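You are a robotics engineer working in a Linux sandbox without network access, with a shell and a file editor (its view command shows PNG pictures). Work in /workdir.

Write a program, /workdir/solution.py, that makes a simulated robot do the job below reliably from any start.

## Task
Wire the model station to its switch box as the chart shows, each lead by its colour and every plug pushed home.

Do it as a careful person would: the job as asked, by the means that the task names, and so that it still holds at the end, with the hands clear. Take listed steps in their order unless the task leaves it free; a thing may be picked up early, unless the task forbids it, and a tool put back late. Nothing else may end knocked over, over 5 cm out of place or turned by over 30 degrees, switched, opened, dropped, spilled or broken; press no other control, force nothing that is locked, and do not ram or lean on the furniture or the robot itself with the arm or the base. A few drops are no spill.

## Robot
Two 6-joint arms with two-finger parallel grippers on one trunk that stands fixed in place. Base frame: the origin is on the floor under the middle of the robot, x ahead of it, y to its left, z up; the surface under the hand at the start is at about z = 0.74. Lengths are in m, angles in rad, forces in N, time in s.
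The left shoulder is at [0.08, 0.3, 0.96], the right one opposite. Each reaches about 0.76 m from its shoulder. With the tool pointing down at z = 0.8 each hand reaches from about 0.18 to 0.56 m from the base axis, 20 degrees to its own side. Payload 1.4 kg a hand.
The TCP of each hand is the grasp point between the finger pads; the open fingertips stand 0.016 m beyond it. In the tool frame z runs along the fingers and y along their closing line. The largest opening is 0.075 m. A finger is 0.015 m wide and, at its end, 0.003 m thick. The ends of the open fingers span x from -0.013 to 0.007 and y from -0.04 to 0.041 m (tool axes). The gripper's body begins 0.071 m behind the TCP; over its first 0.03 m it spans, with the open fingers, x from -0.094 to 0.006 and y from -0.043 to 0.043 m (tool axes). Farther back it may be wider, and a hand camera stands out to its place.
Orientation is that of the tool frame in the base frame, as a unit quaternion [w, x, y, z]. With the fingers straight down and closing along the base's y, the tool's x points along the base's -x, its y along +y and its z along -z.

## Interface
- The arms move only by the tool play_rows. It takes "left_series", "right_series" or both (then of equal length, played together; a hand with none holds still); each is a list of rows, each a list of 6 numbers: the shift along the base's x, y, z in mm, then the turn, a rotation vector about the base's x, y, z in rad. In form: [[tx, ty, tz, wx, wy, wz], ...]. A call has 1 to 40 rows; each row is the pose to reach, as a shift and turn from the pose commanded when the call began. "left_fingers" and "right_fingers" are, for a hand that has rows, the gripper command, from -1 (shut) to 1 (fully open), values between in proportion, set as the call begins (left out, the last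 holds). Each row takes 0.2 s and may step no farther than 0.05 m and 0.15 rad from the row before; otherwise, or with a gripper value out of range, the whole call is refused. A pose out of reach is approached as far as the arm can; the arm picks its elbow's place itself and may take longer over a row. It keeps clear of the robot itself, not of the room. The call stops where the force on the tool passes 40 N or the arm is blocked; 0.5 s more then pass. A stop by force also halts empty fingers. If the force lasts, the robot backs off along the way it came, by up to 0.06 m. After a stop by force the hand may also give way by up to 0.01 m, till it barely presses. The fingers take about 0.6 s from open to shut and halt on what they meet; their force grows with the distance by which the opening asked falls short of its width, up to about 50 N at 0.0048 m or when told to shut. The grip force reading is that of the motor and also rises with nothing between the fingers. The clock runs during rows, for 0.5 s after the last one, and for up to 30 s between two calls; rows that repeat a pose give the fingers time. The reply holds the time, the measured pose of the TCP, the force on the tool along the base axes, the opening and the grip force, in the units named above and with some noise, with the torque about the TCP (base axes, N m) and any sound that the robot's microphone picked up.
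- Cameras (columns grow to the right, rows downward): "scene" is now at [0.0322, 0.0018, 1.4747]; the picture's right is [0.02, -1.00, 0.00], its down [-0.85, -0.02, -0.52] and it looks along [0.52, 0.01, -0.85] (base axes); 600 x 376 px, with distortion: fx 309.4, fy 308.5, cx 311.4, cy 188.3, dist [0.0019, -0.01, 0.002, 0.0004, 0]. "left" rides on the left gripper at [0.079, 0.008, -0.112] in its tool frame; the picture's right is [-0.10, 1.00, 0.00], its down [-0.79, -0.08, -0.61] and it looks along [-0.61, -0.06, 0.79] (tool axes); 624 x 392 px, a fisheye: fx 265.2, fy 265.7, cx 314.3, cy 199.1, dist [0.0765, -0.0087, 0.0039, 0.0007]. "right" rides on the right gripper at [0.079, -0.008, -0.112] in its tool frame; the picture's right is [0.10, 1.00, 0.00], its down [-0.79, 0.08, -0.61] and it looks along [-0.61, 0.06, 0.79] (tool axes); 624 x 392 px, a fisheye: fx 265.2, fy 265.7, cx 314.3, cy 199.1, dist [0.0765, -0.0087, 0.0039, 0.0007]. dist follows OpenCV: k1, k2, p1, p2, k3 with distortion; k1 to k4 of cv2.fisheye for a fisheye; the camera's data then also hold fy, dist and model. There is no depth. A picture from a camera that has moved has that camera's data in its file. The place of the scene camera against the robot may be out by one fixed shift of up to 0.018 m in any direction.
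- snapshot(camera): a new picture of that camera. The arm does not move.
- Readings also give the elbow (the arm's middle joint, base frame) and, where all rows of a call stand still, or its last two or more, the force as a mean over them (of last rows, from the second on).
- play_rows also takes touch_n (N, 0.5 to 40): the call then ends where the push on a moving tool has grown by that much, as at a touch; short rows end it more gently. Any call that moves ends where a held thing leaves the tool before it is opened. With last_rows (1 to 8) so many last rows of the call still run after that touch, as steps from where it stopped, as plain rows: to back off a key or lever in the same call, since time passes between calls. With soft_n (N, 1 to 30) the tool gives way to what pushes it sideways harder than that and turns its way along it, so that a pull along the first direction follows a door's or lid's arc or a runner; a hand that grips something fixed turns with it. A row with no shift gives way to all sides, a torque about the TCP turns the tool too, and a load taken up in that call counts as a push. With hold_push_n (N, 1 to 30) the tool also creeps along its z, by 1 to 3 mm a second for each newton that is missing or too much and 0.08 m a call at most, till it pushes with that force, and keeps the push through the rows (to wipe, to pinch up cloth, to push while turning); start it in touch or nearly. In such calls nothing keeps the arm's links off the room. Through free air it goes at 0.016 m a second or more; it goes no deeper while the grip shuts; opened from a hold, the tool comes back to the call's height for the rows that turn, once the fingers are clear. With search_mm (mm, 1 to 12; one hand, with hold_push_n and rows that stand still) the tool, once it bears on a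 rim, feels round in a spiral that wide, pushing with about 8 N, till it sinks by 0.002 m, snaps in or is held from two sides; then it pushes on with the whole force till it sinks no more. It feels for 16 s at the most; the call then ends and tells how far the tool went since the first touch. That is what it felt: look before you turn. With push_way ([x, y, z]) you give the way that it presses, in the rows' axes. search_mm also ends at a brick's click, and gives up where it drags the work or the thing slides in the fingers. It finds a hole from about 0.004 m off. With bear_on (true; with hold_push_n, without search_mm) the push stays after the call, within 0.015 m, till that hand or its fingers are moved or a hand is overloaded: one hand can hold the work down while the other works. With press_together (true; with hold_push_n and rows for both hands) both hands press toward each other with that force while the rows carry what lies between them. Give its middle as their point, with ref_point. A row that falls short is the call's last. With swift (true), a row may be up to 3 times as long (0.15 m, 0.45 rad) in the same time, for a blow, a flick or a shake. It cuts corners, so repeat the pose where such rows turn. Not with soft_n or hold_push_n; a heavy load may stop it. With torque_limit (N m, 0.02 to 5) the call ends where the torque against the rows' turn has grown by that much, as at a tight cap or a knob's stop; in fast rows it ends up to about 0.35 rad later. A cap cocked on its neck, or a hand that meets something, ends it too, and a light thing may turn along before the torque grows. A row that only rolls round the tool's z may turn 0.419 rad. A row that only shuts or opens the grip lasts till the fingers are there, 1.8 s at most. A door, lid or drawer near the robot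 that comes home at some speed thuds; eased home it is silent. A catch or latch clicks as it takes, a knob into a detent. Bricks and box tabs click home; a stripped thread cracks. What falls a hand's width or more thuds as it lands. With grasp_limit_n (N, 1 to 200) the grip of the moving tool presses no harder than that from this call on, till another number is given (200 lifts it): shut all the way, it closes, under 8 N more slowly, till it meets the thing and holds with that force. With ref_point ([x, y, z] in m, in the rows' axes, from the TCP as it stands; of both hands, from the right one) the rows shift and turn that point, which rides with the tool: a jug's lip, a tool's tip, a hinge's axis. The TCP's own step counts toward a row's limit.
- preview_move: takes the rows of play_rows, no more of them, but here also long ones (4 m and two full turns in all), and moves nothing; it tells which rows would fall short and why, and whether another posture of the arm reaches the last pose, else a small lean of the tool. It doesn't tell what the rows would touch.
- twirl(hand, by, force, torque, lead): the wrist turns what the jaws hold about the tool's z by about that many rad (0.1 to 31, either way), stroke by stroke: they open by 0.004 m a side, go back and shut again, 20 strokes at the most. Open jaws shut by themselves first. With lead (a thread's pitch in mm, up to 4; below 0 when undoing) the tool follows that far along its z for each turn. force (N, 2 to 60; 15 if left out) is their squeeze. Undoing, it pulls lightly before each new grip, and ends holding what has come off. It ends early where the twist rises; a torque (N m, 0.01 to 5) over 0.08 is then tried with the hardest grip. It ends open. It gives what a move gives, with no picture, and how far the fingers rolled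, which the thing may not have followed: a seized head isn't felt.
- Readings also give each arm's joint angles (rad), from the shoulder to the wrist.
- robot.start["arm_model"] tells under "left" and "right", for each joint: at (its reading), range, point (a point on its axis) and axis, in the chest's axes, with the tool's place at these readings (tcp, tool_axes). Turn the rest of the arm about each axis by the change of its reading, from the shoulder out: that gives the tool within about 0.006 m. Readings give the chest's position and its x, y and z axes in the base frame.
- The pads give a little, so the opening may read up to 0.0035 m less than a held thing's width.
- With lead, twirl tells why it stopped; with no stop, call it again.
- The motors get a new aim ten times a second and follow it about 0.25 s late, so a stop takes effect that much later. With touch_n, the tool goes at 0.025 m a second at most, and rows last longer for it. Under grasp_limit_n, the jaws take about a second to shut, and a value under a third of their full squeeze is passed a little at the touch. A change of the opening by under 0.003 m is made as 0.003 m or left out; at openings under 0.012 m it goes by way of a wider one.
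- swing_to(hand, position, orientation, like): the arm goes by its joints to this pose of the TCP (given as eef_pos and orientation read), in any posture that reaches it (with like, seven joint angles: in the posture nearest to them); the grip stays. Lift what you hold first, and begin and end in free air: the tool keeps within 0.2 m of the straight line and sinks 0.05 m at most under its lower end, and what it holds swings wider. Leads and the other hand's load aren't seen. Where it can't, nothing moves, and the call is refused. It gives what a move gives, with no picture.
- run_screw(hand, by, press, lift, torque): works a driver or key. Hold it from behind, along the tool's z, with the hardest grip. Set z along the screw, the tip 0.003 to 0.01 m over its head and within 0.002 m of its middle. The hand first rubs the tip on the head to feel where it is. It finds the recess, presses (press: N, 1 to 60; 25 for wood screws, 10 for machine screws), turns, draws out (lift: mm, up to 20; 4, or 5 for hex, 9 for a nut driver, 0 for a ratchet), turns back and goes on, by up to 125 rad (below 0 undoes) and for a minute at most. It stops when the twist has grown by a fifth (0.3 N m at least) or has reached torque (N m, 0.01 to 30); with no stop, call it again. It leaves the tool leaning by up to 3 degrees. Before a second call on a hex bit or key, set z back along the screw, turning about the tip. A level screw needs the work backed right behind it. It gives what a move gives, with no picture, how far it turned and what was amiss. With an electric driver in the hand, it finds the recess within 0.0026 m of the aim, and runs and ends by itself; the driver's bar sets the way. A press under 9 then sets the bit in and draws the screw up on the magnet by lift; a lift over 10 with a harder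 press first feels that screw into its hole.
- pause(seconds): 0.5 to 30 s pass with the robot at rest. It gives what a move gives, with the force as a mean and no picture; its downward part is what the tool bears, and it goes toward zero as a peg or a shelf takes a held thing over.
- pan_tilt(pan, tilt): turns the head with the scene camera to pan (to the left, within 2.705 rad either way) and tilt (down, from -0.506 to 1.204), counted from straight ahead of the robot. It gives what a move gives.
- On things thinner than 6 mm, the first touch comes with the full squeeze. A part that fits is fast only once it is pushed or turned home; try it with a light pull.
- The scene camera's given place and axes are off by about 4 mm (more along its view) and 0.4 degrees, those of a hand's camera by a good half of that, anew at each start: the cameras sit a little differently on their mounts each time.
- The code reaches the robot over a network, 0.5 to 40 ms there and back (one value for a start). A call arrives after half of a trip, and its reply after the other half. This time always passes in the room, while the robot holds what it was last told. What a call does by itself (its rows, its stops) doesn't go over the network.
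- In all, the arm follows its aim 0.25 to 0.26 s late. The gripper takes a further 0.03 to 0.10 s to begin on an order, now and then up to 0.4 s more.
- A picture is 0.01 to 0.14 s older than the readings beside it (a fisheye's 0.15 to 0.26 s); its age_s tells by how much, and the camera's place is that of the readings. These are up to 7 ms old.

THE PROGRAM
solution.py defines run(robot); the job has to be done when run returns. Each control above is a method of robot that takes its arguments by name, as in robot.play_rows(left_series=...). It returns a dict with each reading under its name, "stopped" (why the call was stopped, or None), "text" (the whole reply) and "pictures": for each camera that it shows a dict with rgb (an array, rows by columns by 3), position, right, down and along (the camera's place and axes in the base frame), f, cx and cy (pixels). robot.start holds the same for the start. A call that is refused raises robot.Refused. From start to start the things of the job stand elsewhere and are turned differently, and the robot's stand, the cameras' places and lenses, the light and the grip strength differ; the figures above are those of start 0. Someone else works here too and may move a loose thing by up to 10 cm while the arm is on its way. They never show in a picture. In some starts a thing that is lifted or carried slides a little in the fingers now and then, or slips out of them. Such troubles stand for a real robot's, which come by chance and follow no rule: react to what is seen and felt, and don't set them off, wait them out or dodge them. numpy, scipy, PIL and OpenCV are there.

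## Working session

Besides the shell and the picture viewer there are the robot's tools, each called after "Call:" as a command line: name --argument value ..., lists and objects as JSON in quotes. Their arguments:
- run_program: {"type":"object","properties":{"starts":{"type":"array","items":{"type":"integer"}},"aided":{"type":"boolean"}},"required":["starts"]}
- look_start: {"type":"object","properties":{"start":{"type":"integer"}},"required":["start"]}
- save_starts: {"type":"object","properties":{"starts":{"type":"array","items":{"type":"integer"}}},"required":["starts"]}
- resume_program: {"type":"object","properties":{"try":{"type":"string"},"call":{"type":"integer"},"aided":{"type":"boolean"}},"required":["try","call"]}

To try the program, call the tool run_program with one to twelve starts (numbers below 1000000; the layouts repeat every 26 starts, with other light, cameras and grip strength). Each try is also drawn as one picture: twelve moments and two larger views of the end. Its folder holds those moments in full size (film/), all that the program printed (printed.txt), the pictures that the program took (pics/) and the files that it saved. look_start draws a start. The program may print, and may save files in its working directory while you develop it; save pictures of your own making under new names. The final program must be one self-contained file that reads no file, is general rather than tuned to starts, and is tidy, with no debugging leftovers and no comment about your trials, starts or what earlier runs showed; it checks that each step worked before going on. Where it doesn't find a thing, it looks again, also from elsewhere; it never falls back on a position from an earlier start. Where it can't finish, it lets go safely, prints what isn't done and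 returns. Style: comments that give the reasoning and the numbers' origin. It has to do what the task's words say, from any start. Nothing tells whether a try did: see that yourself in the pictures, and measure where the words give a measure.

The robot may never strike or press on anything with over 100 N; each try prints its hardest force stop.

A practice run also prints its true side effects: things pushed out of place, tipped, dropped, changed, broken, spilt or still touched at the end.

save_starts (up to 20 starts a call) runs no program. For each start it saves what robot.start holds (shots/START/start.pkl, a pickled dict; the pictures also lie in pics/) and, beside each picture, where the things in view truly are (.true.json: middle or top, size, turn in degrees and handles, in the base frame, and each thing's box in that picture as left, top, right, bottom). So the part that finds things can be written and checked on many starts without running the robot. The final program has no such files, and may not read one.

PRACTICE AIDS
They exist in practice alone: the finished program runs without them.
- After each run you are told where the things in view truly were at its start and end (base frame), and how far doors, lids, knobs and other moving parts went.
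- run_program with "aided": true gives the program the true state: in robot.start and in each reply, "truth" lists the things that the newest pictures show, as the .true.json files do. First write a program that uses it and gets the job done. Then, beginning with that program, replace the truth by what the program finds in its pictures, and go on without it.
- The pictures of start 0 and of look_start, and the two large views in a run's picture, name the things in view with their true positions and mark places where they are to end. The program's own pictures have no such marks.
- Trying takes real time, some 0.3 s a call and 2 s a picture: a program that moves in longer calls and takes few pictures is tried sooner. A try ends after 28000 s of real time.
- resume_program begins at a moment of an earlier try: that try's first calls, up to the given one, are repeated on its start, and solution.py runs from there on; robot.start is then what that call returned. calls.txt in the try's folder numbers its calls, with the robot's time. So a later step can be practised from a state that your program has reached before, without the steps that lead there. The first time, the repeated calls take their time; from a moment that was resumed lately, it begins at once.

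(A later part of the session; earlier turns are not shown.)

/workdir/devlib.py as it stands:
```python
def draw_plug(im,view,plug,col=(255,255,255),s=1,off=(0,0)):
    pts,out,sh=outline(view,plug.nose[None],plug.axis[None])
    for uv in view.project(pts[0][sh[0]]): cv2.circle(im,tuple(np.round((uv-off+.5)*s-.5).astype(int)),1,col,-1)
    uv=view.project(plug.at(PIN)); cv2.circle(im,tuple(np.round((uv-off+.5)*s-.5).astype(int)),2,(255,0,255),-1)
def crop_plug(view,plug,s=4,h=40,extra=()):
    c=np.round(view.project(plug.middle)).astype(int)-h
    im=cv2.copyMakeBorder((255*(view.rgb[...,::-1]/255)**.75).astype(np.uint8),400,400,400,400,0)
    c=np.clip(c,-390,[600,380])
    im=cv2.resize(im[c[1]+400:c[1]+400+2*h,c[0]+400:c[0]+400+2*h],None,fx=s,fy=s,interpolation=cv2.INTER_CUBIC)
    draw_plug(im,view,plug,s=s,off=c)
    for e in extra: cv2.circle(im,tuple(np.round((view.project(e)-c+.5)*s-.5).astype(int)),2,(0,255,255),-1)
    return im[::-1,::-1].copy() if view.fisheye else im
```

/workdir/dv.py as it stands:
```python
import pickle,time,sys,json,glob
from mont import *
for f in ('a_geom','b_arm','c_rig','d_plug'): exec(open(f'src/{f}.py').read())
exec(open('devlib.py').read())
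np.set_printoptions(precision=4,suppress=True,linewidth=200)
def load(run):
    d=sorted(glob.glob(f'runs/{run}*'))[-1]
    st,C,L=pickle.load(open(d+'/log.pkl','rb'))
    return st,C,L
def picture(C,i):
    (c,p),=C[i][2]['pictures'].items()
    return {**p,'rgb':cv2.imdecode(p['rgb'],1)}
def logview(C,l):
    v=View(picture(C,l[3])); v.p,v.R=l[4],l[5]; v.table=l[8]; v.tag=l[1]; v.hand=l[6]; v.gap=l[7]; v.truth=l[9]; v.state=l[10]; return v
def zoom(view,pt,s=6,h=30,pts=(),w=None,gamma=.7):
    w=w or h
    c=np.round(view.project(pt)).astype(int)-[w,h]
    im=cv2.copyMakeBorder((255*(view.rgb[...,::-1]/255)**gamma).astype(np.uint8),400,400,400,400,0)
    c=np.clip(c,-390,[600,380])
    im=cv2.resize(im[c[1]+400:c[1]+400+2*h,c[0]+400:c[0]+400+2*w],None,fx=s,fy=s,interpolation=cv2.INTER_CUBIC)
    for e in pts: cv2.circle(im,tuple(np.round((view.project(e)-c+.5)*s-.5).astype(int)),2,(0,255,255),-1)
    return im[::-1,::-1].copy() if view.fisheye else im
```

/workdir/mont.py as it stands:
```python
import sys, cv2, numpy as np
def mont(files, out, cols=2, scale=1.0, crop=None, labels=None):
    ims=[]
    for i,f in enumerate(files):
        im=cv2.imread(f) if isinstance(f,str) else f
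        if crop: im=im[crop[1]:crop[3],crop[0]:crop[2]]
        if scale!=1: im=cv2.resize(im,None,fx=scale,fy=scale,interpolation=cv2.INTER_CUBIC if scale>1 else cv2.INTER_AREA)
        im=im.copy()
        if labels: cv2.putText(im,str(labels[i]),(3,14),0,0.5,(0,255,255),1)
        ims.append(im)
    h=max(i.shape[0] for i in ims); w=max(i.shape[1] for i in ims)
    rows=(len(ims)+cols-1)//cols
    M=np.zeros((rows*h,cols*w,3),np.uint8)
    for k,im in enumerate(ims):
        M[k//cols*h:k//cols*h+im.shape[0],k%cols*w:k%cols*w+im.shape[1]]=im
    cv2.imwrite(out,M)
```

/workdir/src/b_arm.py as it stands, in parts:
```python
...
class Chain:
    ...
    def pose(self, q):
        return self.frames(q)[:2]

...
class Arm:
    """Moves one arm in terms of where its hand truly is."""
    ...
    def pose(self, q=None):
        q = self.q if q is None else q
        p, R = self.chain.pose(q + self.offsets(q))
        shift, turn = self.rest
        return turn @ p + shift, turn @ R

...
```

Call:
run_program --starts '[4]' --aided true

```text
start 4: the program ran to its end; ended at 1550 s after 881 calls; force stops 3, the hardest at 58 N; side effects: none; picture: runs/012_start4/film.png
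truly, at the start (base frame, m): red lead middle [0.398, 0.241, 0.743]; red plug middle [0.344, 0.166, 0.746], turned 150.0 degrees; red plug middle [0.381, 0.15, 0.746], turned -15.0 degrees; yellow lead middle [0.319, 0.346, 0.743]; yellow plug middle [0.338, 0.255, 0.746], turned 29.0 degrees; yellow plug middle [0.373, 0.272, 0.746], turned -162.0 degrees; green lead middle [0.48, 0.351, 0.743]; green plug middle [0.475, 0.259, 0.746], turned -177.0 degrees; green plug middle [0.515, 0.266, 0.746], turned -176.0 degrees; blue lead middle [0.578, 0.381, 0.743]; blue plug middle [0.589, 0.289, 0.746], turned 23.0 degrees; blue plug middle [0.626, 0.302, 0.746], turned 47.0 degrees; orange lead middle [0.329, -0.325, 0.743]; orange plug middle [0.309, -0.235, 0.746], turned 7.0 degrees; orange plug middle [0.349, -0.235, 0.746], turned 7.0 degrees; black lead middle [0.435, -0.339, 0.743]
truly, at the end (base frame, m): red lead middle [0.467, 0.122, 0.788]; red plug middle [0.409, 0.126, 0.758], turned 86.0 degrees; red plug middle [0.511, 0.124, 0.798], turned -90.0 degrees; yellow lead middle [0.461, 0.104, 0.788]; yellow plug middle [0.409, 0.084, 0.758], turned -87.0 degrees; yellow plug middle [0.514, 0.186, 0.798], turned 96.0 degrees; green lead middle [0.423, 0.022, 0.784]; green plug middle [0.409, 0.042, 0.758], turned -96.0 degrees; green plug middle [0.514, -0.062, 0.798], turned 92.0 degrees; blue lead middle [0.382, 0.066, 0.759]; blue plug middle [0.408, 0.0, 0.758], turned -145.0 degrees; blue plug middle [0.489, 0.058, 0.756], turned -37.0 degrees; orange lead middle [0.416, -0.126, 0.766]; orange plug middle [0.509, -0.186, 0.799], turned 105.0 degrees; orange plug middle [0.409, -0.042, 0.758], turned -68.0 degrees; black lead middle [0.405, -0.027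, 0.782]

!purple lead: the arm was stopped 1224.9 734
!purple lead: the plug cannot be reached 1224.9 734
!purple lead: the arm was stopped 1224.9 739
!purple lead: the plug cannot be reached 1224.9 739
!blue lead: the plug did not snap home 1515.6 854
!blue lead: the plug is not where it was 1528.2 864
!blue lead: the plug is not where it was 1532.2 868
!blue lead: the plug is not where it was 1536.4 872
!blue lead: the plug is not where it was 1540.6 876
!blue lead: the plug is not where it was 1544.6 880
!seated 8 {'red': 7, 'yellow': 2, 'green': 2, 'blue': 7, 'orange': 7, 'black': 7, 'purple': 7}
```

```bash
cd /workdir && d=$(ls -d runs/* | tail -1); grep -v " spot .* ()$" $d/dev.txt | cut -c1-200 | head -120
```

```text
4 rig [0.5400 0.0024 -0.0100] 0.93
6 cal left 1 (22 22 0.3748)
8 cal left 2 (20 20 0.2922)
10 cal left 3 (18 18 0.3051)
12 cal left 4 (20 20 0.3644)
14 cal left 5 (7 7 0.232)
16 cal left 6 (7 7 0.2122)
19 cal right 1 (22 22 0.2814)
21 cal right 2 (20 20 0.2348)
23 cal right 3 (19 19 0.2494)
25 cal right 4 (20 20 0.26)
27 cal right 4 None
29 cal right 5 (7 7 0.304)
31 cal right 6 (22 22 0.3155)
34 spot red (([0.3503 0.1683 0.7460] -113 0.92))
34 spot yellow (([0.3771 0.2742 0.7461] -68 0.91) ([0.3426 0.2575 0.7461] -66 0.89))
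34 spot green (([0.4797 0.2622 0.7460] -79 0.95) ([0.5193 0.2688 0.7460] -78 0.89))
34 spot black (([0.2453 0.2348 0.7460] 95 0.56) ([0.1462 0.0763 0.7460] -120 0.56))
36 spot red (([0.3507 0.1700 0.7460] -113 0.98) ([0.3875 0.1543 0.7460] -113 0.97))
36 spot yellow (([0.3778 0.2751 0.7460] -77 0.63))
36 spot green (([0.5191 0.2693 0.7460] -80 0.99) ([0.4796 0.2623 0.7460] -80 0.98))
36 spot blue (([0.5928 0.2934 0.7459] -71 0.9) ([0.6306 0.3069 0.7459] -69 0.87))
36 spot black (([0.4821 0.0785 0.7460] -86 0.75) ([0.4823 0.0368 0.7460] -85 0.74) ([0.4820 0.0998 0.7460] -86 0.74) ([0.4818 0.1083 0.7460] -86 0.73) ([0.4817 0.1125 0.7460] 87 0.71))
38 spot green (([0.5181 0.2696 0.7460] -80 1) ([0.4787 0.2628 0.7460] -80 0.99))
38 spot blue (([0.5918 0.2939 0.7459] -70 0.99) ([0.6296 0.3073 0.7459] -70 0.99))
38 spot black (([0.4791 0.0163 0.7460] -84 0.61) ([0.4785 0.0795 0.7460] 83 0.6) ([0.5413 0.2312 0.7459] -175 0.59))
40 spot yellow (([0.3743 0.2749 0.7460] -69 0.95) ([0.3400 0.2580 0.7460] -66 0.92))
40 spot green (([0.4773 0.2618 0.7460] -78 0.93) ([0.5167 0.2688 0.7460] -79 0.91))
40 spot black (([0.2398 0.0521 0.7461] 92 0.77) ([0.2389 0.1059 0.7461] 93 0.68) ([0.5287 0.2207 0.7460] 83 0.61) ([0.4719 0.1502 0.7459] -38 0.6))
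42 spot red (([0.3500 0.1704 0.7460] -113 0.93) ([0.3870 0.1548 0.7460] -112 0.9))
42 spot yellow (([0.3750 0.2784 0.7460] -69 0.89) ([0.3446 0.2612 0.7460] 87 0.57))
42 spot green (([0.5168 0.2732 0.7460] -82 0.83) ([0.4784 0.2657 0.7460] -81 0.79))
42 spot orange (([0.3564 -0.2431 0.7460] 91 0.88) ([0.3162 -0.2429 0.7460] 91 0.86))
42 spot black (([0.4038 -0.2566 0.7460] 101 0.91) ([0.5701 0.2585 0.7458] -145 0.68) ([0.5369 0.2327 0.7460] -139 0.6))
44 spot green (([0.5177 0.2718 0.7459] -81 0.84))
44 spot orange (([0.3569 -0.2445 0.7460] 93 0.86) ([0.3174 -0.2434 0.7460] 91 0.85))
44 spot black (([0.4047 -0.2566 0.7460] 102 0.88) ([0.4430 -0.2468 0.7460] 100 0.88) ([0.5767 0.2786 0.7460] 51 0.83) ([0.5680 0.2688 0.7460] 46 0.79) ([0.5497 -0.2455 0.7460] -55 0.6))
46 spot red (([0.3883 0.1555 0.7460] -112 0.93) ([0.3504 0.1696 0.7460] -113 0.91) ([0.3904 0.1612 0.7457] 76 0.73))
46 spot yellow (([0.3756 0.2770 0.7460] -68 0.94) ([0.3414 0.2597 0.7460] -64 0.92) ([0.3410 0.2598 0.7459] -66 0.92))
46 spot orange (([0.3162 -0.2444 0.7460] 91 0.87))
46 spot black (([0.2400 -0.3003 0.7460] -87 0.75) ([0.2388 -0.2791 0.7460] 97 0.69) ([0.2380 -0.1705 0.7460] 96 0.6) ([0.2381 -0.2365 0.7460] -97 0.56) ([0.2378 -0.1314 0.7460] 90 0.55))
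49 spot orange (([0.3565 -0.2364 0.7460] 90 0.91) ([0.3164 -0.2361 0.7460] 90 0.88))
49 spot black (([0.4409 -0.2481 0.7460] 103 0.91) ([0.4029 -0.2569 0.7460] 102 0.88) ([0.1447 -0.0774 0.7460] 121 0.6) ([0.2469 -0.2387 0.7459] -96 0.59) ([0.1919 -0.1566 0.7460] -63 0.52))
51 spot orange (([0.3574 -0.2360 0.7460] 95 0.84))
51 spot black (([0.4426 -0.2478 0.7461] 103 0.79) ([0.4828 -0.0903 0.7460] 88 0.77) ([0.4832 -0.1115 0.7460] -87 0.76) ([0.4832 -0.1162 0.7460] -86 0.75) ([0.4043 -0.2574 0.7460] 103 0.67))
51 spot purple (([0.5445 -0.2862 0.7459] 69 0.61))
53 spot black (([0.4797 -0.0121 0.7460] 93 0.69) ([0.4798 -0.0538 0.7460] 84 0.67) ([0.4801 -0.0885 0.7460] 84 0.66) ([0.5438 -0.2267 0.7460] 175 0.6))
53 spot purple (([0.5442 -0.2860 0.7459] 69 0.69) ([0.5816 -0.3008 0.7459] 68 0.68))
55 spot orange (([0.3551 -0.2372 0.7460] 91 0.96) ([0.3147 -0.2380 0.7461] 92 0.83))
55 spot black (([0.4394 -0.2484 0.7460] 104 0.92) ([0.4009 -0.2577 0.7460] 104 0.9) ([0.2399 -0.1095 0.7460] -92 0.76) ([0.2399 -0.0547 0.7460] 92 0.73) ([0.2434 -0.4406 0.7460] -91 0.62))
55 spot purple (([0.5445 -0.2864 0.7460] 65 0.51))
55 grip red 0 left [35.0 0.0 0.0] 0.2 0.03074
58 spot red (([0.3874 0.1527 0.7460] -113 0.96) ([0.3509 0.1681 0.7460] -114 0.96))
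60 plug [0.3506 0.1679 0.7455] [-0.3937 -0.9191 0.0162] 0.8595 (([0.3440 0.1660 0.7460] 90) ([0.3810 0.1500 0.7460] 90))
64 down [1.2 0.4 1.6] [0.8 0.4 5.7]
68 held [-0.0081 0.0000 0.0204] [-0.8281 0.0000 0.5605] [-0.0081 -0.0002 0.0204] 0.5865 0.0108 (([0.3440 0.1640 0.7740] 90) ([0.3810 0.1500 0.7460] 90))
72 touch [0.8 -16.5 1.0] [-7.5 0.1 2.6]
73 nose [-0.0081 0.0000 0.0204] [-0.0086 -0.0006 0.0214] 0.3681 True (([0.3950 0.1090 0.7580] 89) ([0.3840 0.1150 0.7460] 90))
78 poke (0 0) [-2.1 -0.5 -0.1] [5.3 0.3 0.5] 1.812 [-5.6 -0.5 0.5] 
79 push 8 [11.5 0.1 1.1] [-8.9 0.5 -0.6] 
80 push 11 [17.0 0.3 1.2] [-11.2 -1.2 1.9] : snap
82 home [13.7 -0.4 -0.4] 0.0108 (([0.4090 0.1260 0.7580] 89) ([0.3850 0.1260 0.7460] 90))
86 spot red (([0.3880 0.1276 0.7460] -31 0.78))
86 grip red 1 left [35.0 0.0 0.0] -0.3 0.0896
88 spot red (([0.3877 0.1278 0.7460] -32 0.82))
90 plug [0.3858 0.1289 0.7487] [0.8464 -0.5317 0.0298] 0.7694 (([0.4090 0.1260 0.7580] 89) ([0.3850 0.1260 0.7460] 90))
95 down [-0.8185 0.1086 0.1596] [-0.7 1.0 5.2]
99 held [-0.0100 0.0000 0.0193] [-0.8351 -0.0001 0.5501] [-0.0091 0.0003 0.0205] 0.5297 0.0108 (([0.4090 0.1260 0.7590] 88) ([0.3670 0.1280 0.7620] 86))
106 touch [-89.7 9.6 -27.1] [-24.4 -2.6 12.9]
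107 nose [-0.0100 0.0000 0.0193] [-0.0816 -0.0054 0.1239] 0.4627 True (([0.4090 0.1260 0.7590] 88) ([0.4090 0.1350 0.7780] 84))
115 poke (0 0) [-23.8 -2.0 -33.9] [-9.6 -1.4 -28.0] 2.838 [-1.1 -1.8 -20.7] 
121 poke (0 0.0016) [-21.5 -1.2 -29.1] [-8.4 -0.5 -24.0] 2.838 [-1.9 -2.2 -18.9] 
127 poke (0 -0.0016) [-20.8 -0.3 -26.2] [-5.3 -0.0 -20.3] 2.838 [-2.2 -0.7 -17.1] 
133 poke (0.0016 0) [-20.6 1.2 -25.8] [-5.7 -0.7 -19.5] 2.838 [1.8 -5.0 -18.4] 
139 poke (-0.0016 0) [-19.6 -0.1 -25.6] [-6.6 -0.8 -19.0] 2.838 [-1.3 -1.6 -17.1] 
145 poke (0 0.0032) [-20.6 -1.4 -22.9] [-6.0 -0.2 -16.8] 2.838 [-1.6 -1.0 -17.6] 
151 poke (0 -0.0032) [-15.5 -0.8 -18.7] [-0.4 1.1 -13.4] 2.838 [-3.3 -2.4 -13.5] 
157 poke (0.0016 0.0018) [-1.5 3.9 2.5] [38.9 -3.3 38.3] 2.838 [-1.0000 0.1000 -0.1000] 
158 push 8 [55.7 -0.5 73.0] [-3.3 0.7 -3.9] 
159 push 11 [64.2 1.7 80.4] [-5.0 0.4 -6.7] 
160 push 14 [68.2 4.0 83.2] [-4.8 -0.4 -6.2] 
161 push 17 [73.4 8.7 85.5] [-6.1 -0.6 -9.4] 
162 push 19.5 [79.9 9.7 91.7] [-6.7 -1.1 -10.2] 
163 push 22 [83.4 12.7 94.8] [-7.4 0.4 -10.8] 
165 home [22.9 -4.2 44.4] 0.0108 (([0.4090 0.1260 0.7580] 89) ([0.4060 0.1250 0.8860] 106))
!red lead: the plug did not snap home 315.6 167
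169 spot red (([0.3864 0.0632 0.7460] -43 0.96))
169 grip red 1 left [35.0 0.0 0.0] -0.3 0.0008388
171 spot red (([0.3867 0.0635 0.7460] -43 0.99))
173 plug [0.3862 0.0638 0.7464] [0.7434 -0.6685 0.0214] 0.9412 (([0.4090 0.1260 0.7580] 90) ([0.3820 0.0610 0.7460] 90))
176 down [0.5 -0.7 2.0] [-0.1 0.8 5.0]
180 held [-0.0062 0.0000 0.0193] [-0.8272 -0.0000 0.5618] [-0.0061 0.0002 0.0196] 0.6102 0.0112 (([0.4090 0.1260 0.7580] 90) ([0.3800 0.0620 0.7740] 90))
185 touch [1.3 16.1 -0.5] [-6.9 0.3 0.5]
186 nose [-0.0062 0.0000 0.0193] [-0.0075 -0.0018 0.0179] 0.5537 True (([0.4090 0.1260 0.7580] 90) ([0.5000 0.1400 0.7970] 88))
194 poke (0 0) [-0.9228 -0.3407 0.9176] [1.9 1.1 -0.8] 1.523 [-6.0 1.0 0.0] 
200 poke (0 0.0016) [-3.0 -0.6 1.4] [5.7 0.4 3.6] 1.523 [-4.6 0.2 0.1] 
201 push 8 [11.0 0.8 4.2] [-8.8 1.2 -0.7] 
202 push 11 [13.3 1.2 4.4] [-13.0 0.8 1.1] 
203 push 14 [15.2 1.1 4.9] [-16.9 1.9 -0.1] 
204 push 17 [15.9 1.4 5.1] [-17.8 0.8 1.6] 
205 push 19.5 [16.6 1.6 5.6] [-20.9 1.3 0.5] 
206 push 22 [18.5 1.7 6.0] [-21.4 0.0 1.5] 
208 home [11.3 -2.3 2.7] 0.0112 (([0.4090 0.1260 0.7580] 90) ([0.5110 0.1240 0.7990] 88))
!red lead: the plug did not snap home 386.7 210
214 spot red (([0.5309 0.1411 0.7460] 106 0.56))
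!red lead: the plug cannot be reached 392.2 214
216 spot red (([0.5355 0.1365 0.7460] 0 0.53))
!red lead: the plug cannot be reached 396.0 216
218 spot red (([0.5385 0.0805 0.7460] -31 0.54) ([0.5347 0.1365 0.7459] 1 0.51))
!red lead: the plug cannot be reached 399.6 218
220 spot red (([0.5278 0.1161 0.7460] -170 0.55) ([0.5371 0.0802 0.7460] 165 0.52))
!red lead: the plug cannot be reached 403.2 220
220 grip orange 0 right [35.0 0.0 0.0] 0.2 0.04597
223 spot orange (([0.3567 -0.2361 0.7460] 89 0.89) ([0.3169 -0.2368 0.7461] 89 0.85))
225 plug [0.3560 -0.2368 0.7460] [0.0140 0.9993 0.0343] 0.8289 (([0.3090 -0.2350 0.7460] 90) ([0.3490 -0.2350 0.7460] 90))
230 down [-2.3 -0.1 2.0] [-1.2 -1.4 7.0]
234 held [-0.0083 0.0000 0.0200] [-0.8401 -0.0001 0.5424] [-0.0081 0.0021 0.0204] 0.7188 0.0108 (([0.3080 -0.2350 0.7460] 90) ([0.3470 -0.2360 0.7750] 90))
241 touch [2.1 -14.8 -0.1] [-6.1 -1.0 0.8]
242 nose [-0.0083 0.0000 0.0200] [-0.0082 0.0014 0.0208] 0.3114 True (([0.2900 -0.1620 0.7460] 90) ([0.3950 -0.0550 0.7570] 88))
250 poke (0 0) [-1.2 0.2 1.0] [3.7 -0.5 0.4] 2.409 [-5.7 -0.6 0.7] 
```

```bash
cd /workdir && d=runs/012_start4; grep -v " spot \| cal " $d/dev.txt | sed -E 's/\(\(\[.*$//' | cut -c1-150 | awk '$1>=250 || /^!|^STOP/' | tail -n +7 | head -190
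```

```text
250 poke (0 0) [-1.2 0.2 1.0] [3.7 -0.5 0.4] 2.409 [-5.7 -0.6 0.7] 
256 poke (0 0.0016) [-0.3 0.6 1.7] [5.7 -0.9 1.6] 2.409 [-3.7 -1.2 -1.5] 
257 push 8 [11.5 -1.0 1.5] [-7.6 -0.2 -0.6] 
258 push 11 [15.6 -0.9 1.9] [-11.4 -0.9 -2.1] 
259 push 14 [18.6 -0.9 2.1] [-13.7 0.4 -1.6] : snap
261 home [13.7 0.5 0.6] 0.0108 
265 grip orange 1 left [40.0 0.0 0.0] 1 0.0007677
270 plug [0.2971 -0.1610 0.7476] [-0.2740 -0.9595 0.0660] 0.7595 
273 down [0.6 -0.3 2.1] [1.3 -0.2 6.0]
277 held [-0.0074 0.0000 0.0206] [-0.8071 -0.0000 0.5904] [-0.0068 0.0001 0.0214] 0.4438 0.0108 
282 touch [5.2 16.0 -5.7] [-2.7 -3.4 0.3]
283 nose [-0.0074 0.0000 0.0206] [-0.0051 0.0002 0.0192] 0.4437 True 
291 poke (0 0) [-1.6 2.2 0.4] [4.7 1.3 -1.0] 2.571 [-3.3 -1.9 -0.1] 
292 push 8 [6.2 3.2 -0.6] [-14.8 7.3 3.7] 
293 push 11 [6.7 5.0 0.3] [-10.8 -1.5 2.3] 
294 push 14 [8.4 5.5 0.8] [-13.9 -1.4 2.9] 
295 push 17 [9.6 6.4 1.3] [-12.8 -4.1 3.3] 
!orange lead: out of reach 537.1 297
300 grip orange 1 right [35.0 0.0 0.0] -0.3 0.3283
!orange lead: the plug is not where it was 541.9 302
302 grip orange 1 right [35.0 0.0 10.0] -0.09339 0.4919
306 plug [0.4886 -0.1807 0.7491] [0.9115 -0.4073 -0.0565] 0.3574 
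!orange lead: the plug is not where it was 541.9 306
306 grip orange 1 right [35.0 0.0 0.0] -0.3 0.3579
310 plug [0.4851 -0.1786 0.7520] [0.8908 -0.4544 0.0076] 0.619 
314 down [-0.4115 0.1601 -0.3948] [-1.0 -0.2 2.1]
318 held [-0.0075 0.0000 0.0180] [-0.8207 0.0002 0.5714] [-0.0085 0.0020 0.0165] 0.2821 0.0112 
323 touch [1.1 14.3 -0.3] [-5.5 -1.1 0.1]
324 nose [-0.0075 0.0000 0.0180] [-0.0089 0.0018 0.0171] 0.8508 True 
332 poke (0 0) [-1.4 0.7 0.4] [1.9 0.3 -1.2] 1.742 [-5.4 0.0 0.9] 
338 poke (0 0.0016) [-1.4 0.2 1.4] [2.1 -0.2 0.3] 1.742 [-6.7 -0.1 1.3] 
344 poke (0 -0.0016) [-2.3 0.5 -1.3] [1.9 -0.6 -3.9] 1.742 [-6.8 0.2 -0.4] 
350 poke (0.0016 0) [-2.0 2.0 -1.4] [1.9 1.1 0.6] 1.742 [-7.2 0.4 0.2] 
356 poke (-0.0016 0) [-1.8 -1.3 -0.7] [2.1 -1.9 -0.6] 1.742 [-5.2 -0.1 1.3] 
362 poke (0 0.0032) [-2.7 -0.4 2.1] [2.0 0.1 2.6] 1.742 [-6.6 0.4 0.1] 
368 poke (0 -0.0032) [-2.0 0.4 -2.4] [1.9 -0.4 -3.9] 1.742 [-5.4 -0.2 1.9] 
374 poke (0.0016 0.0018) [-2.6 0.6 2.7] [2.1 1.6 0.5] 1.742 [-5.1 0.3 0.4] 
378 poke (-0.0016 0.0018) [-2.3 -1.9 1.7] [2.0 -1.9 1.3] 1.742 [-5.7 0.2 0.6] 
384 poke (0.0016 -0.0018) [0.0 2.2 0.5] [2.0 1.7 -2.1] 1.742 [-5.1 0.2 1.4] 
390 poke (-0.0016 -0.0018) [-2.1 -1.7 -2.4] [2.0 -2.3 -1.8] 1.742 [-4.6 0.9 0.3] 
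!orange lead: the pin does not find the hole 541.9 393
395 grip orange 1 right [35.0 0.0 0.0] -0.3 0.3671
399 plug [0.4873 -0.1884 0.7469] [0.9786 -0.1990 0.0525] 0.8252 
404 down [-1.7 -1.1 -0.1] [-1.7 0.1 4.5]
408 held [-0.0099 0.0000 0.0188] [-0.8480 0.0000 0.5300] [-0.0073 0.0009 0.0230] 0.09524 0.0108 
414 touch [2.4 13.6 -1.1] [-5.9 -0.2 1.1]
415 nose [-0.0099 0.0000 0.0188] [-0.0091 0.0004 0.0195] 0.6014 True 
423 poke (0 0) [-2.1 -0.5 -1.0] [5.9 -0.0 1.8] 2.025 [-4.9 -0.4 -0.3] 
424 push 8 [10.3 -0.1 2.2] [-9.4 -1.0 -3.0] 
425 push 11 [11.7 -0.1 2.2] [-16.8 -0.6 1.2] 
426 push 14 [12.4 -0.3 2.2] [-16.7 0.4 0.0] 
427 push 17 [13.6 -0.1 2.7] [-18.9 -0.1 -0.5] 
428 push 19.5 [14.2 -0.3 3.2] [-23.0 -0.2 -0.9] 
429 push 22 [14.9 -0.4 3.2] [-25.1 -0.5 0.0] 
431 home [8.6 0.1 0.4] 0.0108 
!orange lead: the plug did not snap home 541.9 433
!orange lead: the plug cannot be reached 541.9 435
435 grip black 0 right [35.0 0.0 0.0] -0.3 0.1458
439 plug [0.4403 -0.2491 0.7464] [-0.2157 0.9762 0.0227] 0.7762 
442 down [0.2829 -0.8916 -0.2364] [-0.9 -0.1 3.6]
446 held [-0.0097 0.0000 0.0180] [-0.8368 0.0000 0.5474] [-0.0094 0.0006 0.0185] 0.5731 0.0108 
451 touch [0.5 -14.7 -1.4] [-5.8 0.4 2.3]
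452 nose [-0.0097 0.0000 0.0180] [-0.0102 0.0005 0.0201] 0.3416 True 
460 poke (0 0) [-1.1 0.9 -0.0] [6.6 -0.9 0.9] 1.995 [-3.6 -0.3 -1.7] 
461 push 8 [12.4 -1.1 0.9] [-8.1 -0.5 -2.2] 
462 push 11 [17.5 -0.8 1.2] [-12.6 -1.6 -1.0] : snap
464 home [13.8 0.3 0.2] 0.0108 
468 grip black 1 right [35.0 0.0 0.0] -0.3 0.00314
472 plug [0.3829 -0.2321 0.7459] [0.6913 -0.7202 0.0590] 0.9026 
475 down [-0.5 0.3 1.2] [-1.8 -1.7 4.1]
479 held [-0.0092 0.0000 0.0192] [-0.8515 0.0000 0.5244] [-0.0090 0.0003 0.0196] 0.7936 0.0108 
484 touch [2.6 -16.3 -1.2] [-5.3 1.2 1.4]
485 nose [-0.0092 0.0000 0.0192] [-0.0087 0.0004 0.0200] 0.6174 True 
493 poke (0 0) [-1.5 -0.6 -1.4] [3.3 0.1 0.6] 2.566 [-5.8 -0.1 0.1] 
499 poke (0 0.0016) [-1.2 -1.1 2.7] [3.2 -0.3 -0.9] 2.566 [-4.4 0.9 0.7] 
505 poke (0 -0.0016) [-1.6 -0.3 -1.8] [3.4 -0.3 -0.7] 2.566 [-7.6 -2.4 0.3] 
511 poke (0.0016 0) [-2.9 1.3 -1.0] [3.2 1.1 -0.5] 2.566 [-7.0 -1.9 0.8] 
517 poke (-0.0016 0) [-2.5 -2.4 0.8] [7.4 -2.1 1.6] 2.566 [2.8 5.3 -0.3] 
518 push 8 [12.8 -2.6 1.7] [-10.7 -2.0 0.0] 
519 push 11 [14.6 -2.8 1.6] [-13.8 -1.1 0.5] 
520 push 14 [15.5 -2.9 2.0] [-15.5 -1.7 1.2] 
521 push 17 [16.3 -3.3 2.2] [-16.3 0.4 1.7] 
522 push 19.5 [17.4 -3.7 2.7] [-21.5 -1.0 0.6] 
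523 push 22 [18.3 -3.4 2.7] [-20.7 0.5 0.9] 
525 home [9.5 0.7 0.6] 0.0108 
!black lead: the plug did not snap home 541.9 527
529 grip black 1 right [31.0 20.0 20.0] 3.704 0.04936
!black lead: the plug is not where it was 541.9 531
533 grip black 1 right [31.0 20.0 30.0] 4.737 0.08128
!black lead: the plug is not where it was 541.9 535
537 grip black 1 right [35.0 20.0 40.0] 5.784 0.09218
!black lead: the plug is not where it was 541.9 539
541 grip black 1 right [31.0 20.0 30.0] 4.737 0.06557
!black lead: the plug is not where it was 541.9 543
545 grip black 1 right [31.0 20.0 30.0] 4.737 0.06936
!black lead: the plug is not where it was 541.9 547
547 grip green 0 left [35.0 0.0 0.0] 0.2 0.09793
552 plug [0.4808 0.2598 0.7442] [0.1633 -0.9866 0.0028] 0.893 
555 down [-0.8 0.2 1.8] [-1.5 -0.8 4.1]
559 held [-0.0077 0.0000 0.0196] [-0.8240 -0.0000 0.5666] [-0.0074 -0.0001 0.0200] 0.459 0.0108 
564 touch [3.7 12.9 1.2] [-5.9 0.1 0.8]
565 nose [-0.0077 0.0000 0.0196] [-0.0064 0.0000 0.0185] 0.3119 True 
573 poke (0 0) [-1.9 -1.1 0.1] [7.6 1.3 1.2] 2.04 [-4.5 -0.2 0.0] 
574 push 8 [12.3 1.7 1.7] [-9.1 1.7 -1.5] 
575 push 11 [16.2 2.1 1.9] [-11.7 0.9 0.9] 
576 push 14 [18.9 2.1 2.1] [-15.8 0.5 -0.5] : snap
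578 home [13.3 -0.3 0.9] 0.0108 
582 grip green 1 left [35.0 0.0 0.0] -0.3 0.003868
586 plug [0.4621 0.2357 0.7454] [0.7565 0.6539 0.0113] 0.9024 
589 down [-0.7 -0.0 2.8] [-1.8 0.2 6.0]
593 held [-0.0074 0.0000 0.0206] [-0.8269 0.0000 0.5623] [-0.0072 -0.0000 0.0208] 0.6374 0.0108 
598 touch [4.8 17.2 0.5] [-6.5 2.1 0.8]
599 nose [-0.0074 0.0000 0.0206] [-0.0061 0.0001 0.0191] 0.5802 True 
607 poke (0 0) [-2.0 0.1 -0.7] [7.2 2.4 1.1] 2.962 [-6.1 2.1 1.2] 
608 push 8 [12.5 3.2 1.2] [-10.7 3.8 1.4] 
609 push 11 [14.7 3.5 1.7] [-13.8 1.6 -0.2] 
610 push 14 [16.6 4.2 1.7] [-12.7 -2.3 1.7] 
611 push 17 [21.6 4.5 2.0] [-18.9 2.4 -0.8] : snap
613 home [14.0 -0.4 0.3] 0.0108 
615 grip yellow 0 left [35.0 0.0 0.0] -0.3 0.1335
619 plug [0.3419 0.2582 0.7475] [0.4169 -0.9084 0.0310] 0.8523 
623 down [-0.9 -1.2 -0.1] [0.8 0.9 6.8]
627 held [-0.0083 0.0000 0.0176] [-0.8343 -0.0000 0.5513] [-0.0073 0.0000 0.0191] 0.545 0.0108 
632 touch [0.7 15.2 -2.2] [-6.1 1.4 0.4]
633 nose [-0.0083 0.0000 0.0176] [-0.0080 0.0002 0.0206] 0.2454 True 
641 poke (0 0) [-2.4 0.4 1.2] [6.0 1.9 1.1] 2.114 [-3.8 0.1 -0.7] 
642 push 8 [11.4 1.9 1.0] [-8.6 0.0 0.1] 
643 push 11 [13.4 2.0 1.4] [-13.5 0.8 1.4] 
644 push 14 [14.7 2.0 1.9] [-14.5 0.6 0.8] 
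645 push 17 [16.0 2.2 2.1] [-19.4 2.0 1.4] 
646 push 19.5 [16.5 2.5 2.4] [-21.5 1.8 -0.6] 
647 push 22 [19.6 2.6 2.6] [-21.0 1.0 -1.9] : snap
649 home [13.8 -0.3 -0.5] 0.0108 
653 grip yellow 1 left [35.0 0.0 0.0] -0.3 0.06087
657 plug [0.3751 0.2536 0.7471] [0.6838 0.7281 0.0476] 0.8513 
659 down [1.4 -0.3 0.9] [-1.0 -0.6 6.1]
663 held [-0.0078 0.0000 0.0182] [-0.8448 -0.0001 0.5351] [-0.0071 -0.0002 0.0193] 0.6213 0.0108 
670 touch [1.6 -13.6 -1.0] [-6.8 -0.1 0.7]
671 nose [-0.0078 0.0000 0.0182] [-0.0077 -0.0002 0.0201] 0.52 True 
678 poke (0 0) [-1.9 -0.0 0.3] [5.2 0.5 1.7] 2.484 [-6.8 0.3 0.3] 
679 push 8 [10.7 0.7 1.9] [-8.6 -0.7 0.3] 
680 push 11 [13.0 0.5 2.1] [-13.0 0.0 0.2] 
681 push 14 [14.0 0.9 2.3] [-18.8 0.8 3.1] 
682 push 17 [14.9 1.3 2.9] [-20.8 -0.2 -2.1] 
683 push 19.5 [15.9 1.4 3.1] [-19.9 -0.2 0.7] 
684 push 22 [20.4 1.5 3.6] [-22.2 -0.3 -1.5] : snap
686 home [13.9 -0.2 -0.0] 0.0108 
688 grip purple 0 right [35.0 0.0 0.0] 0.2 0.2574
693 plug [0.5455 -0.2817 0.7417] [0.3664 0.9303 -0.0187] 0.4378 
696 down [-0.3 0.1 3.8] [-1.6 -1.0 5.7]
700 held [-0.0062 0.0000 0.0214] [-0.8092 0.0000 0.5876] [-0.0071 0.0005 0.0201] 0.173 0.0108 
705 touch [6.0 16.0 1.5] [-3.9 0.1 -0.8]
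706 nose [-0.0062 0.0000 0.0214] [-0.0046 0.0002 0.0163] 0.3062 True 
714 poke (0 0) [-2.1 -0.3 -0.4] [5.5 0.7 1.0] 1.686 [-4.9 -0.9 -0.9] 
715 push 8 [9.8 1.0 1.3] [-7.8 -1.0 -1.2] 
716 push 11 [11.5 1.0 1.4] [-13.6 0.5 2.6] 
717 push 14 [12.4 1.3 1.7] [-17.1 -1.5 2.5] 
718 push 17 [13.5 1.0 2.0] [-20.4 -1.5 2.5] 
719 push 19.5 [14.2 1.1 2.3] [-21.7 0.1 2.8] 
720 push 22 [14.9 1.2 2.6] [-24.3 -1.4 2.6] 
722 home [9.2 0.2 -0.4] 0.0108 
!purple lead: the plug did not snap home 1224.9 724
726 grip purple 0 right [35.0 0.0 0.0] -0.3 0.5058
STOP 729 ['stopped in row 4 (right hand): the force on the tool passed its limit at 45 N (the readings are from after the stop); the commanded pose is
!purple lead: the arm was stopped 1224.9 729
!purple lead: the plug cannot be reached 1224.9 729
731 grip purple 0 right [35.0 0.0 0.0] -0.3 0.4913
STOP 734 ['stopped in row 4 (right hand): the force on the tool passed its limit at 56 N (the readings are from after the stop); the commanded pose is
!purple lead: the arm was stopped 1224.9 734
!purple lead: the plug cannot be reached 1224.9 734
736 grip purple 0 right [35.0 0.0 0.0] -0.3 0.5249
STOP 739 ['stopped in row 4 (right hand): the force on the tool passed its limit at 58 N (the readings are from after the stop); the commanded pose is
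!purple lead: the arm was stopped 1224.9 739
!purple lead: the plug cannot be reached 1224.9 739
739 grip blue 0 left [35.0 0.0 0.0] 0.2 0.247
744 plug [0.5939 0.2893 0.7435] [0.3177 -0.9482 -0.0020] 0.8933 
749 down [-1.3 -0.8 2.4] [-0.4 -0.3 4.1]
753 held [-0.0075 0.0000 0.0199] [-0.8217 -0.0000 0.5699] [-0.0070 -0.0001 0.0205] 0.1582 0.0108 
759 touch [5.4 14.7 2.3] [-5.8 0.7 0.7]
760 nose [-0.0075 0.0000 0.0199] [-0.0051 -0.0002 0.0178] 0.3351 True 
765 poke (0 0) [-2.1 0.3 0.1] [7.7 1.3 1.3] 2.271 [-3.4 0.5 -0.7] 
766 push 8 [12.8 1.7 1.6] [-9.7 2.2 0.1] 
767 push 11 [17.3 2.3 1.9] [-10.4 0.8 -2.2] : snap
769 home [13.3 -0.6 0.5] 0.0108 
775 grip blue 1 left [35.0 0.0 0.0] -0.3 0.3829
779 plug [0.3500 0.1940 0.7430] [0.5686 0.8224 -0.0169] 0.7831 
782 down [-0.1 0.1 4.7] [-0.6 -0.9 8.8]
786 held [-0.0056 0.0000 0.0221] [-0.8056 0.0000 0.5925] [-0.0064 0.0002 0.0211] 0.6839 0.0108 
793 touch [0.5 18.7 -2.9] [-7.2 1.5 -1.3]
794 nose [-0.0056 0.0000 0.0221] [-0.0073 0.0000 0.0231] 0.6221 True 
```

View /workdir/runs/012_start4/film.png

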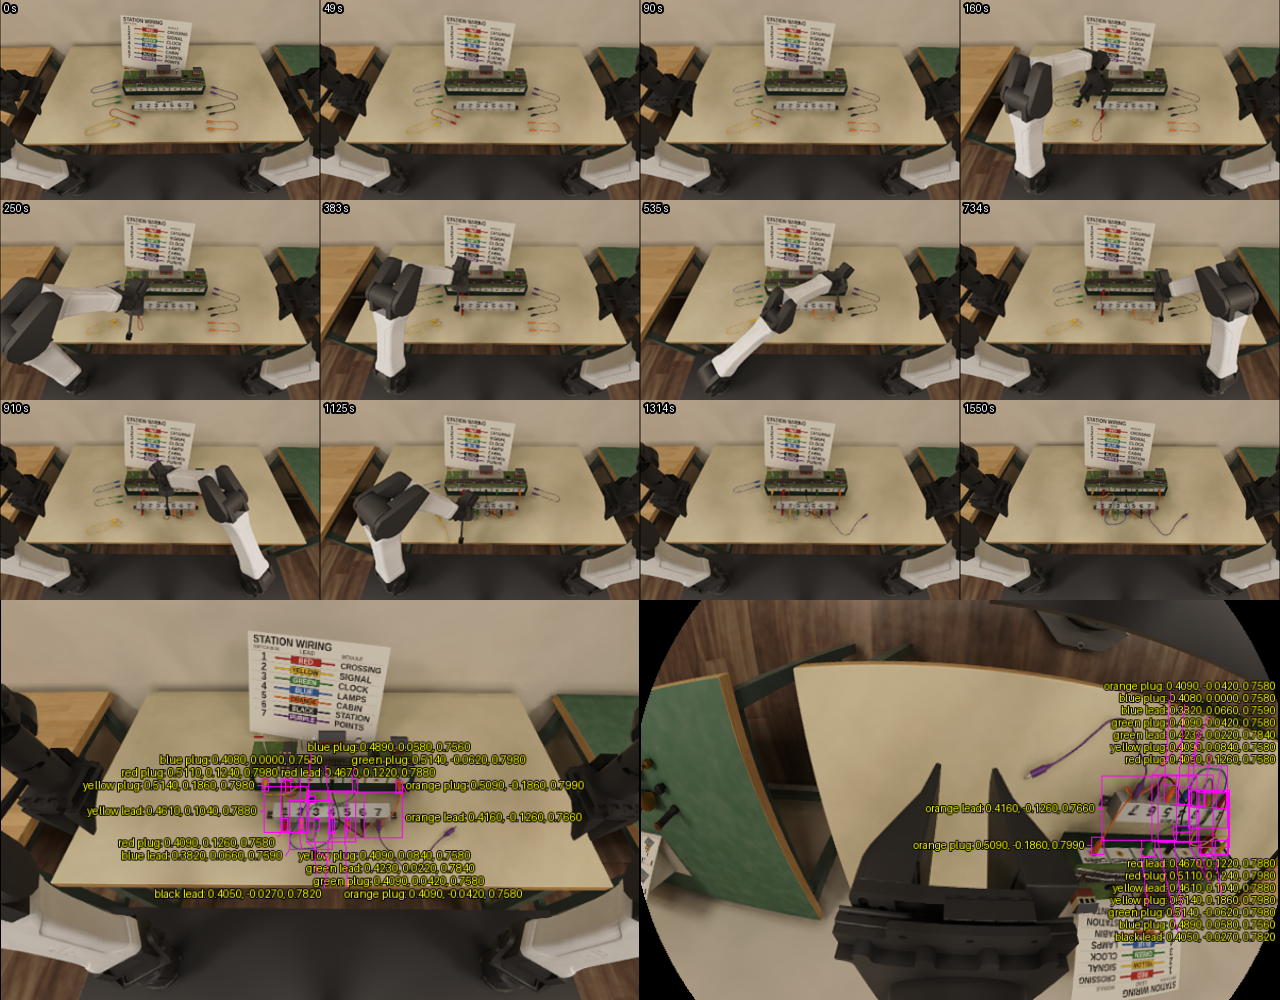

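```bash
cd /workdir && cat > t24.py <<'EOF'
from dv import *
st,C,L=load('012')
class F: start=st
A={s:Arm(F,s) for s in('left','right')}
M=[l for l in L if l[0]=='move']
def show(a,b):
    last=None
    for m in M:
        if a<=m[4]+1<=b:
            ch=A[m[1]].chain; p,R=ch.pose(m[3]); pc,Rc=ch.pose(m[2])
            print(m[4]+1,len(C[m[4]][1][m[1]+'_series']),'lag',((m[2]-m[3])*1000).round(1),'dq',((m[3]-last)*1000).round(1) if last is not None else '', 'p',(p*1000).round(1),C[m[4]][2][m[1]+'_force'])
            last=m[3]
show(187,200); print(); show(487,505); print(); show(96,108)
EOF
python t24.py | cut -c1-190; tail -32 runs/012_start4/dev.txt | grep -v spot | sed -E 's/\(\(\[.*$//' | cut -c1-120 | head -24
```

```text
187 8 lag [ 0.3 -6.8  5.5 -7.2  3.8  1. ] dq  p [488.6 143.8 800.9] [0.6, 0.2, -1.1]
188 4 lag [ 2.3  4.3  0.1 -1.3  7.5  1.6] dq [ 35.7   1.7 -21.6  14.9  13.5  29.3] p [487.5 127.5 805.4] [-1.6, 1.6, 0.6]
190 7 lag [-2.5  6.5 -6.7  3.   1.2 -1. ] dq [ -2.3  21.6 -32.7  12.    2.5  -2.8] p [493.5 126.4 804.4] [-2.7, 0.9, 1.7]
191 7 lag [-1.8  8.9 -9.3  6.8 -1.1 -1.6] dq [ 1.1 -2.6  3.8 -2.1  3.   0.2] p [493.  126.6 804.7] [-2.3, 0.4, 0.7]
192 7 lag [-5.1  6.6 -8.1  1.8 -5.  -3. ] dq [ 3.9  4.8 -3.8  8.8  1.5  0.7] p [491.2 125.7 803. ] [-1.3, 1.4, -1.1]
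193 7 lag [-4.7  7.1 -7.1  5.  -4.6 -0.3] dq [-3.6 -2.9  0.2 -8.2 -4.2 -3.9] p [493.6 125.8 804.8] [-2.6, 1.0, -0.3]
194 10 lag [ -11.6   -5.1  -22.2 -110.2   31.8    0.5] dq [ -7.8  14.8 -24.4  19.8  -7.6  -2.3] p [496.5 127.2 803.5] [-6.0, 1.0, 0.0]
195 8 lag [ 3.3 -6.4 -1.7  2.7  3.3  3.7] dq [  6.2 -17.4  48.6 -24.8   3.3   6.2] p [486.9 128.8 799.3] [1.7, 0.1, -0.1]
196 7 lag [-3.8  6.4 -5.6 -0.1 -3.8 -2.6] dq [  0.9   0.5 -26.5  18.5   3.9   0.9] p [492.  126.6 805.3] [-1.9, 0.6, -0.8]
197 7 lag [-2.9  4.3 -5.1 -0.5 -2.7 -0.5] dq [ 0.1  1.3  1.  -4.6 -0.3 -4.3] p [492.4 126.5 804.8] [-2.6, 0.3, -0.2]
198 7 lag [-2.9  6.1 -8.2  5.  -3.5 -2.2] dq [ 0.9 -3.9  3.6 -5.9  1.9  3.7] p [492.9 126.  806. ] [-2.2, 0.4, 0.5]
199 7 lag [ -3.5   7.5 -10.4   4.6  -0.   -4.2] dq [ 0.6  0.4 -0.9  5.8 -4.3  0.4] p [491.6 125.5 805.5] [-1.5, -0.1, 0.7]
200 10 lag [ -10.7   -4.5  -20.8 -101.5   30.5   -2.4] dq [ -8.4  15.6 -32.2   7.1   1.2  -8. ] p [500.2 126.4 807.4] [-4.6, 0.2, 0.1]

487 4 lag [ 1.9  6.  -4.  -2.1  5.9  4.8] dq  p [486.3  -5.5 808.9] [2.3, 1.4, -1.1]
489 7 lag [-1.5  4.8 -1.1 -5.9  2.7 -0.2] dq [ -3.9  31.5 -45.8  15.4   1.7  -4.1] p [492.7  -3.7 805.9] [1.5, 1.4, 0.1]
490 7 lag [-3.2  4.9 -3.6 -4.6 -2.8 -4. ] dq [ 2.1 -7.2 10.1 -5.4  6.9  6.4] p [492.  -4. 807.] [-4.1, -2.5, 0.1]
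491 7 lag [-4.7  6.   0.2 -7.4 -4.8 -5.7] dq [-0.3 -0.9 -6.3  4.1 -3.5 -2. ] p [492.7  -3.  809. ] [-3.3, -0.3, 0.7]
492 7 lag [-1.6  5.  -3.4 -1.6  0.2 -6.7] dq [-4.6  2.   7.3 -8.7 -7.1 -0.8] p [492.9  -4.4 806.2] [-2.6, -1.8, -0.5]
493 10 lag [ -19.3   -7.5   -9.1 -106.1   49.1    1.6] dq [ -2.8  15.9 -37.6  21.5   3.1 -11.8] p [497.7  -3.8 808.2] [-5.8, -0.1, 0.1]
494 7 lag [ 6.  -7.1 -5.7  2.3  2.6  5.9] dq [  5.8 -23.2  70.4 -32.6   2.9   5.4] p [487.   -8.4 800.9] [2.2, 1.5, -0.8]
495 7 lag [-1.6  7.9 -7.4 -1.   2.4 -2.1] dq [  0.    1.  -34.5  21.   -3.1   0.8] p [491.6  -4.2 809.3] [-8.5, -5.2, 0.3]
496 7 lag [ 1.5  3.6 -0.5 -6.4  4.9  3.1] dq [ -3.1   7.2 -11.    6.   -0.3  -0.6] p [493.3  -4.9 808.6] [-7.1, -3.7, -0.1]
497 7 lag [ -4.    9.7 -12.9   5.3  -2.4  -3. ] dq [  8.6 -10.4  19.2 -17.2   9.9  11.3] p [491.2  -2.4 809.4] [-2.2, -1.3, 0.5]
498 7 lag [-2.7  8.9 -6.3 -2.6 -6.1 -6.5] dq [ -6.8   7.  -18.9  19.6  -3.7  -2.7] p [493.2  -4.7 810.2] [-2.3, -2.2, 0.5]
499 10 lag [-20.1  -7.1 -18.4 -97.3  42.6   0.1] dq [ -5.   19.6 -21.2  -2.   -5.3 -12.6] p [497.6  -4.1 806.7] [-4.4, 0.9, 0.7]
500 7 lag [ 2.6 -5.9  1.7 -7.1  2.4  2.4] dq [  8.5 -24.2  53.7 -14.4  -3.5   7.4] p [486.6  -5.8 803.6] [-0.5, -0.4, 0.0]
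501 7 lag [-1.   9.4 -8.  -0.2  2.4 -3.3] dq [ -3.9   8.1 -19.8  -3.2  -3.2  -1.4] p [492.2  -3.5 805.6] [-1.6, -1.0, 0.2]
502 7 lag [-0.5  1.3  3.7 -9.1  1.4 -4.4] dq [  1.2   8.5 -13.3  11.3   9.4   4.2] p [493.   -3.9 804.8] [-2.3, -2.1, 0.2]
503 7 lag [-3.   7.8 -7.2 -1.8 -6.5 -5.8] dq [  3.1 -14.5  22.6 -16.1   6.9   0.3] p [491.7  -4.3 806.5] [-7.2, -4.5, 0.7]
504 7 lag [  0.4  10.1 -12.    4.4   2.    1.4] dq [ -5.9   4.2  -6.1   1.1 -16.3  -8.6] p [492.8  -4.3 805.8] [-2.2, -0.3, 0.1]
505 10 lag [ -17.    -4.4  -11.7 -108.2   48.8    1.6] dq [ -2.8  21.  -45.   29.8   8.6   4.5] p [497.8  -4.  807. ] [-7.6, -2.4, 0.3]

97 6 lag [ 3.4 23.1  4.4 27.4  7.   7.4] dq  p [376.1 133.1 752.9] [-1.0, 0.7, 4.2]
98 5 lag [ -0.2 -25.  -10.2 -22.9  22.6  -3.2] dq [  0.4 -88.5  -9.5 156.6 -22.5   3.4] p [361.8 136.  770.6] [0.0, -1.6, -4.8]
100 12 lag [ -24.4   18.8  -20.4 -227.4  115.1   -6. ] dq [ -24.7  161.5 -462.2  535.8  193.8  443.5] p [406.6 138.1 792.2] [-12.4, -1.4, 9.4]
102 7 lag [ -41.4   31.1  -27.2 -288.4  121.4  -16.7] dq [ -3.1  38.3 -70.9  83.2  -4.8  -1. ] p [407.8 138.  792.4] [-17.2, -1.2, 11.6]
103 7 lag [ -55.3   43.6  -36.9 -333.3  177.8  -29.4] dq [-16.7  12.5 -20.6  21.8 -30.6  -6.2] p [408.9 139.2 792. ] [-21.0, -2.9, 13.2]
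104 7 lag [ -56.2   42.3  -41.9 -330.   177.5  -27. ] dq [  0.9   1.3   2.2  -3.3   0.3 -15.2] p [408.6 139.7 791.1] [-20.4, -2.8, 13.0]
105 7 lag [ -57.    39.4  -42.8 -327.2  175.3  -27.1] dq [ 0.8  2.9  0.9 -2.9  2.2  2.6] p [408.5 139.7 789.9] [-20.9, -3.2, 13.6]
106 11 lag [ -63.1   28.2  -59.9 -465.3  222.7  -27.8] dq [-11.7  24.2 -43.1  44.3 -23.1  -6.1] p [410.4 139.8 790. ] [-24.4, -2.6, 12.9]
108 22 lag [-15.2 -84.8 -28.5   7.2 127.8 -20.3] dq [ 113.5 -349.6  446.8 -308.4  143.2  127.4] p [360.9 140.4 816.9] [6.5, -8.2, -20.9]
845 push 8 [10.3 4.3 4.4] [-12.5 0.9 1.2] 
846 push 11 [10.9 4.4 4.8] [-14.5 1.7 1.1] 
847 push 14 [11.9 4.7 4.9] [-21.0 4.4 0.1] 
848 push 17 [13.0 5.1 5.6] [-21.7 0.6 0.7] 
849 push 19.5 [13.5 5.2 5.8] [-23.6 1.6 1.4] 
850 push 22 [14.2 5.2 6.3] [-25.4 1.4 0.4] 
852 home [6.2 0.5 1.8] 0.0108 
!blue lead: the plug did not snap home 1515.6 854
860 grip blue 1 left [31.0 0.0 30.0] 1.96 0.7639
864 plug [0.4973 0.0639 0.7433] [0.8439 -0.5362 -0.0199] -0.01136 
!blue lead: the plug is not where it was 1528.2 864
864 grip blue 1 left [31.0 -10.0 30.0] 2.654 0.7845
868 plug [0.4934 0.0618 0.7498] [0.8747 -0.4846 -0.0037] -0.01155 
!blue lead: the plug is not where it was 1532.2 868
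868 grip blue 1 left [31.0 10.0 30.0] 2.654 0.7695
872 plug [0.4987 0.0628 0.7476] [0.8220 -0.5693 0.0120] -0.01757 
!blue lead: the plug is not where it was 1536.4 872
872 grip blue 1 left [35.0 -10.0 30.0] 2.254 0.7382
876 plug [0.4996 0.0587 0.7422] [0.9171 -0.3985 -0.0129] 0 
!blue lead: the plug is not where it was 1540.6 876
876 grip blue 1 left [31.0 -10.0 20.0] 1.621 0.7599
880 plug [0.4957 0.0629 0.7449] [0.8707 -0.4916 0.0132] 0.2779 
!blue lead: the plug is not where it was 1544.6 880
!seated 8 {'red': 7, 'yellow': 2, 'green': 2, 'blue': 7, 'orange': 7, 'black': 7, 'purple': 7}
```

```bash
cd /workdir && cat > t25.py <<'EOF'
from dv import *
st,C,L=load(sys.argv[1])
I=[int(x) for x in sys.argv[2:]]
ims=[];lab=[]
for i in I:
    while C[i-1][0]!='snapshot': i+=1
    p=picture(C,i-1); im=(255*(p['rgb'][...,::-1]/255)**.75).astype(np.uint8)
    ims.append(im[::-1,::-1][70:].copy() if p.get('model')=='fisheye' else im); lab.append(i)
mont(ims,'v/a.png',3 if len(I)>4 else 2,0.8 if len(I)>4 else 1.1,labels=lab)
EOF
python t25.py 012 88 96 99 100 107 109 415 431 786
```

```text
(no output)
```

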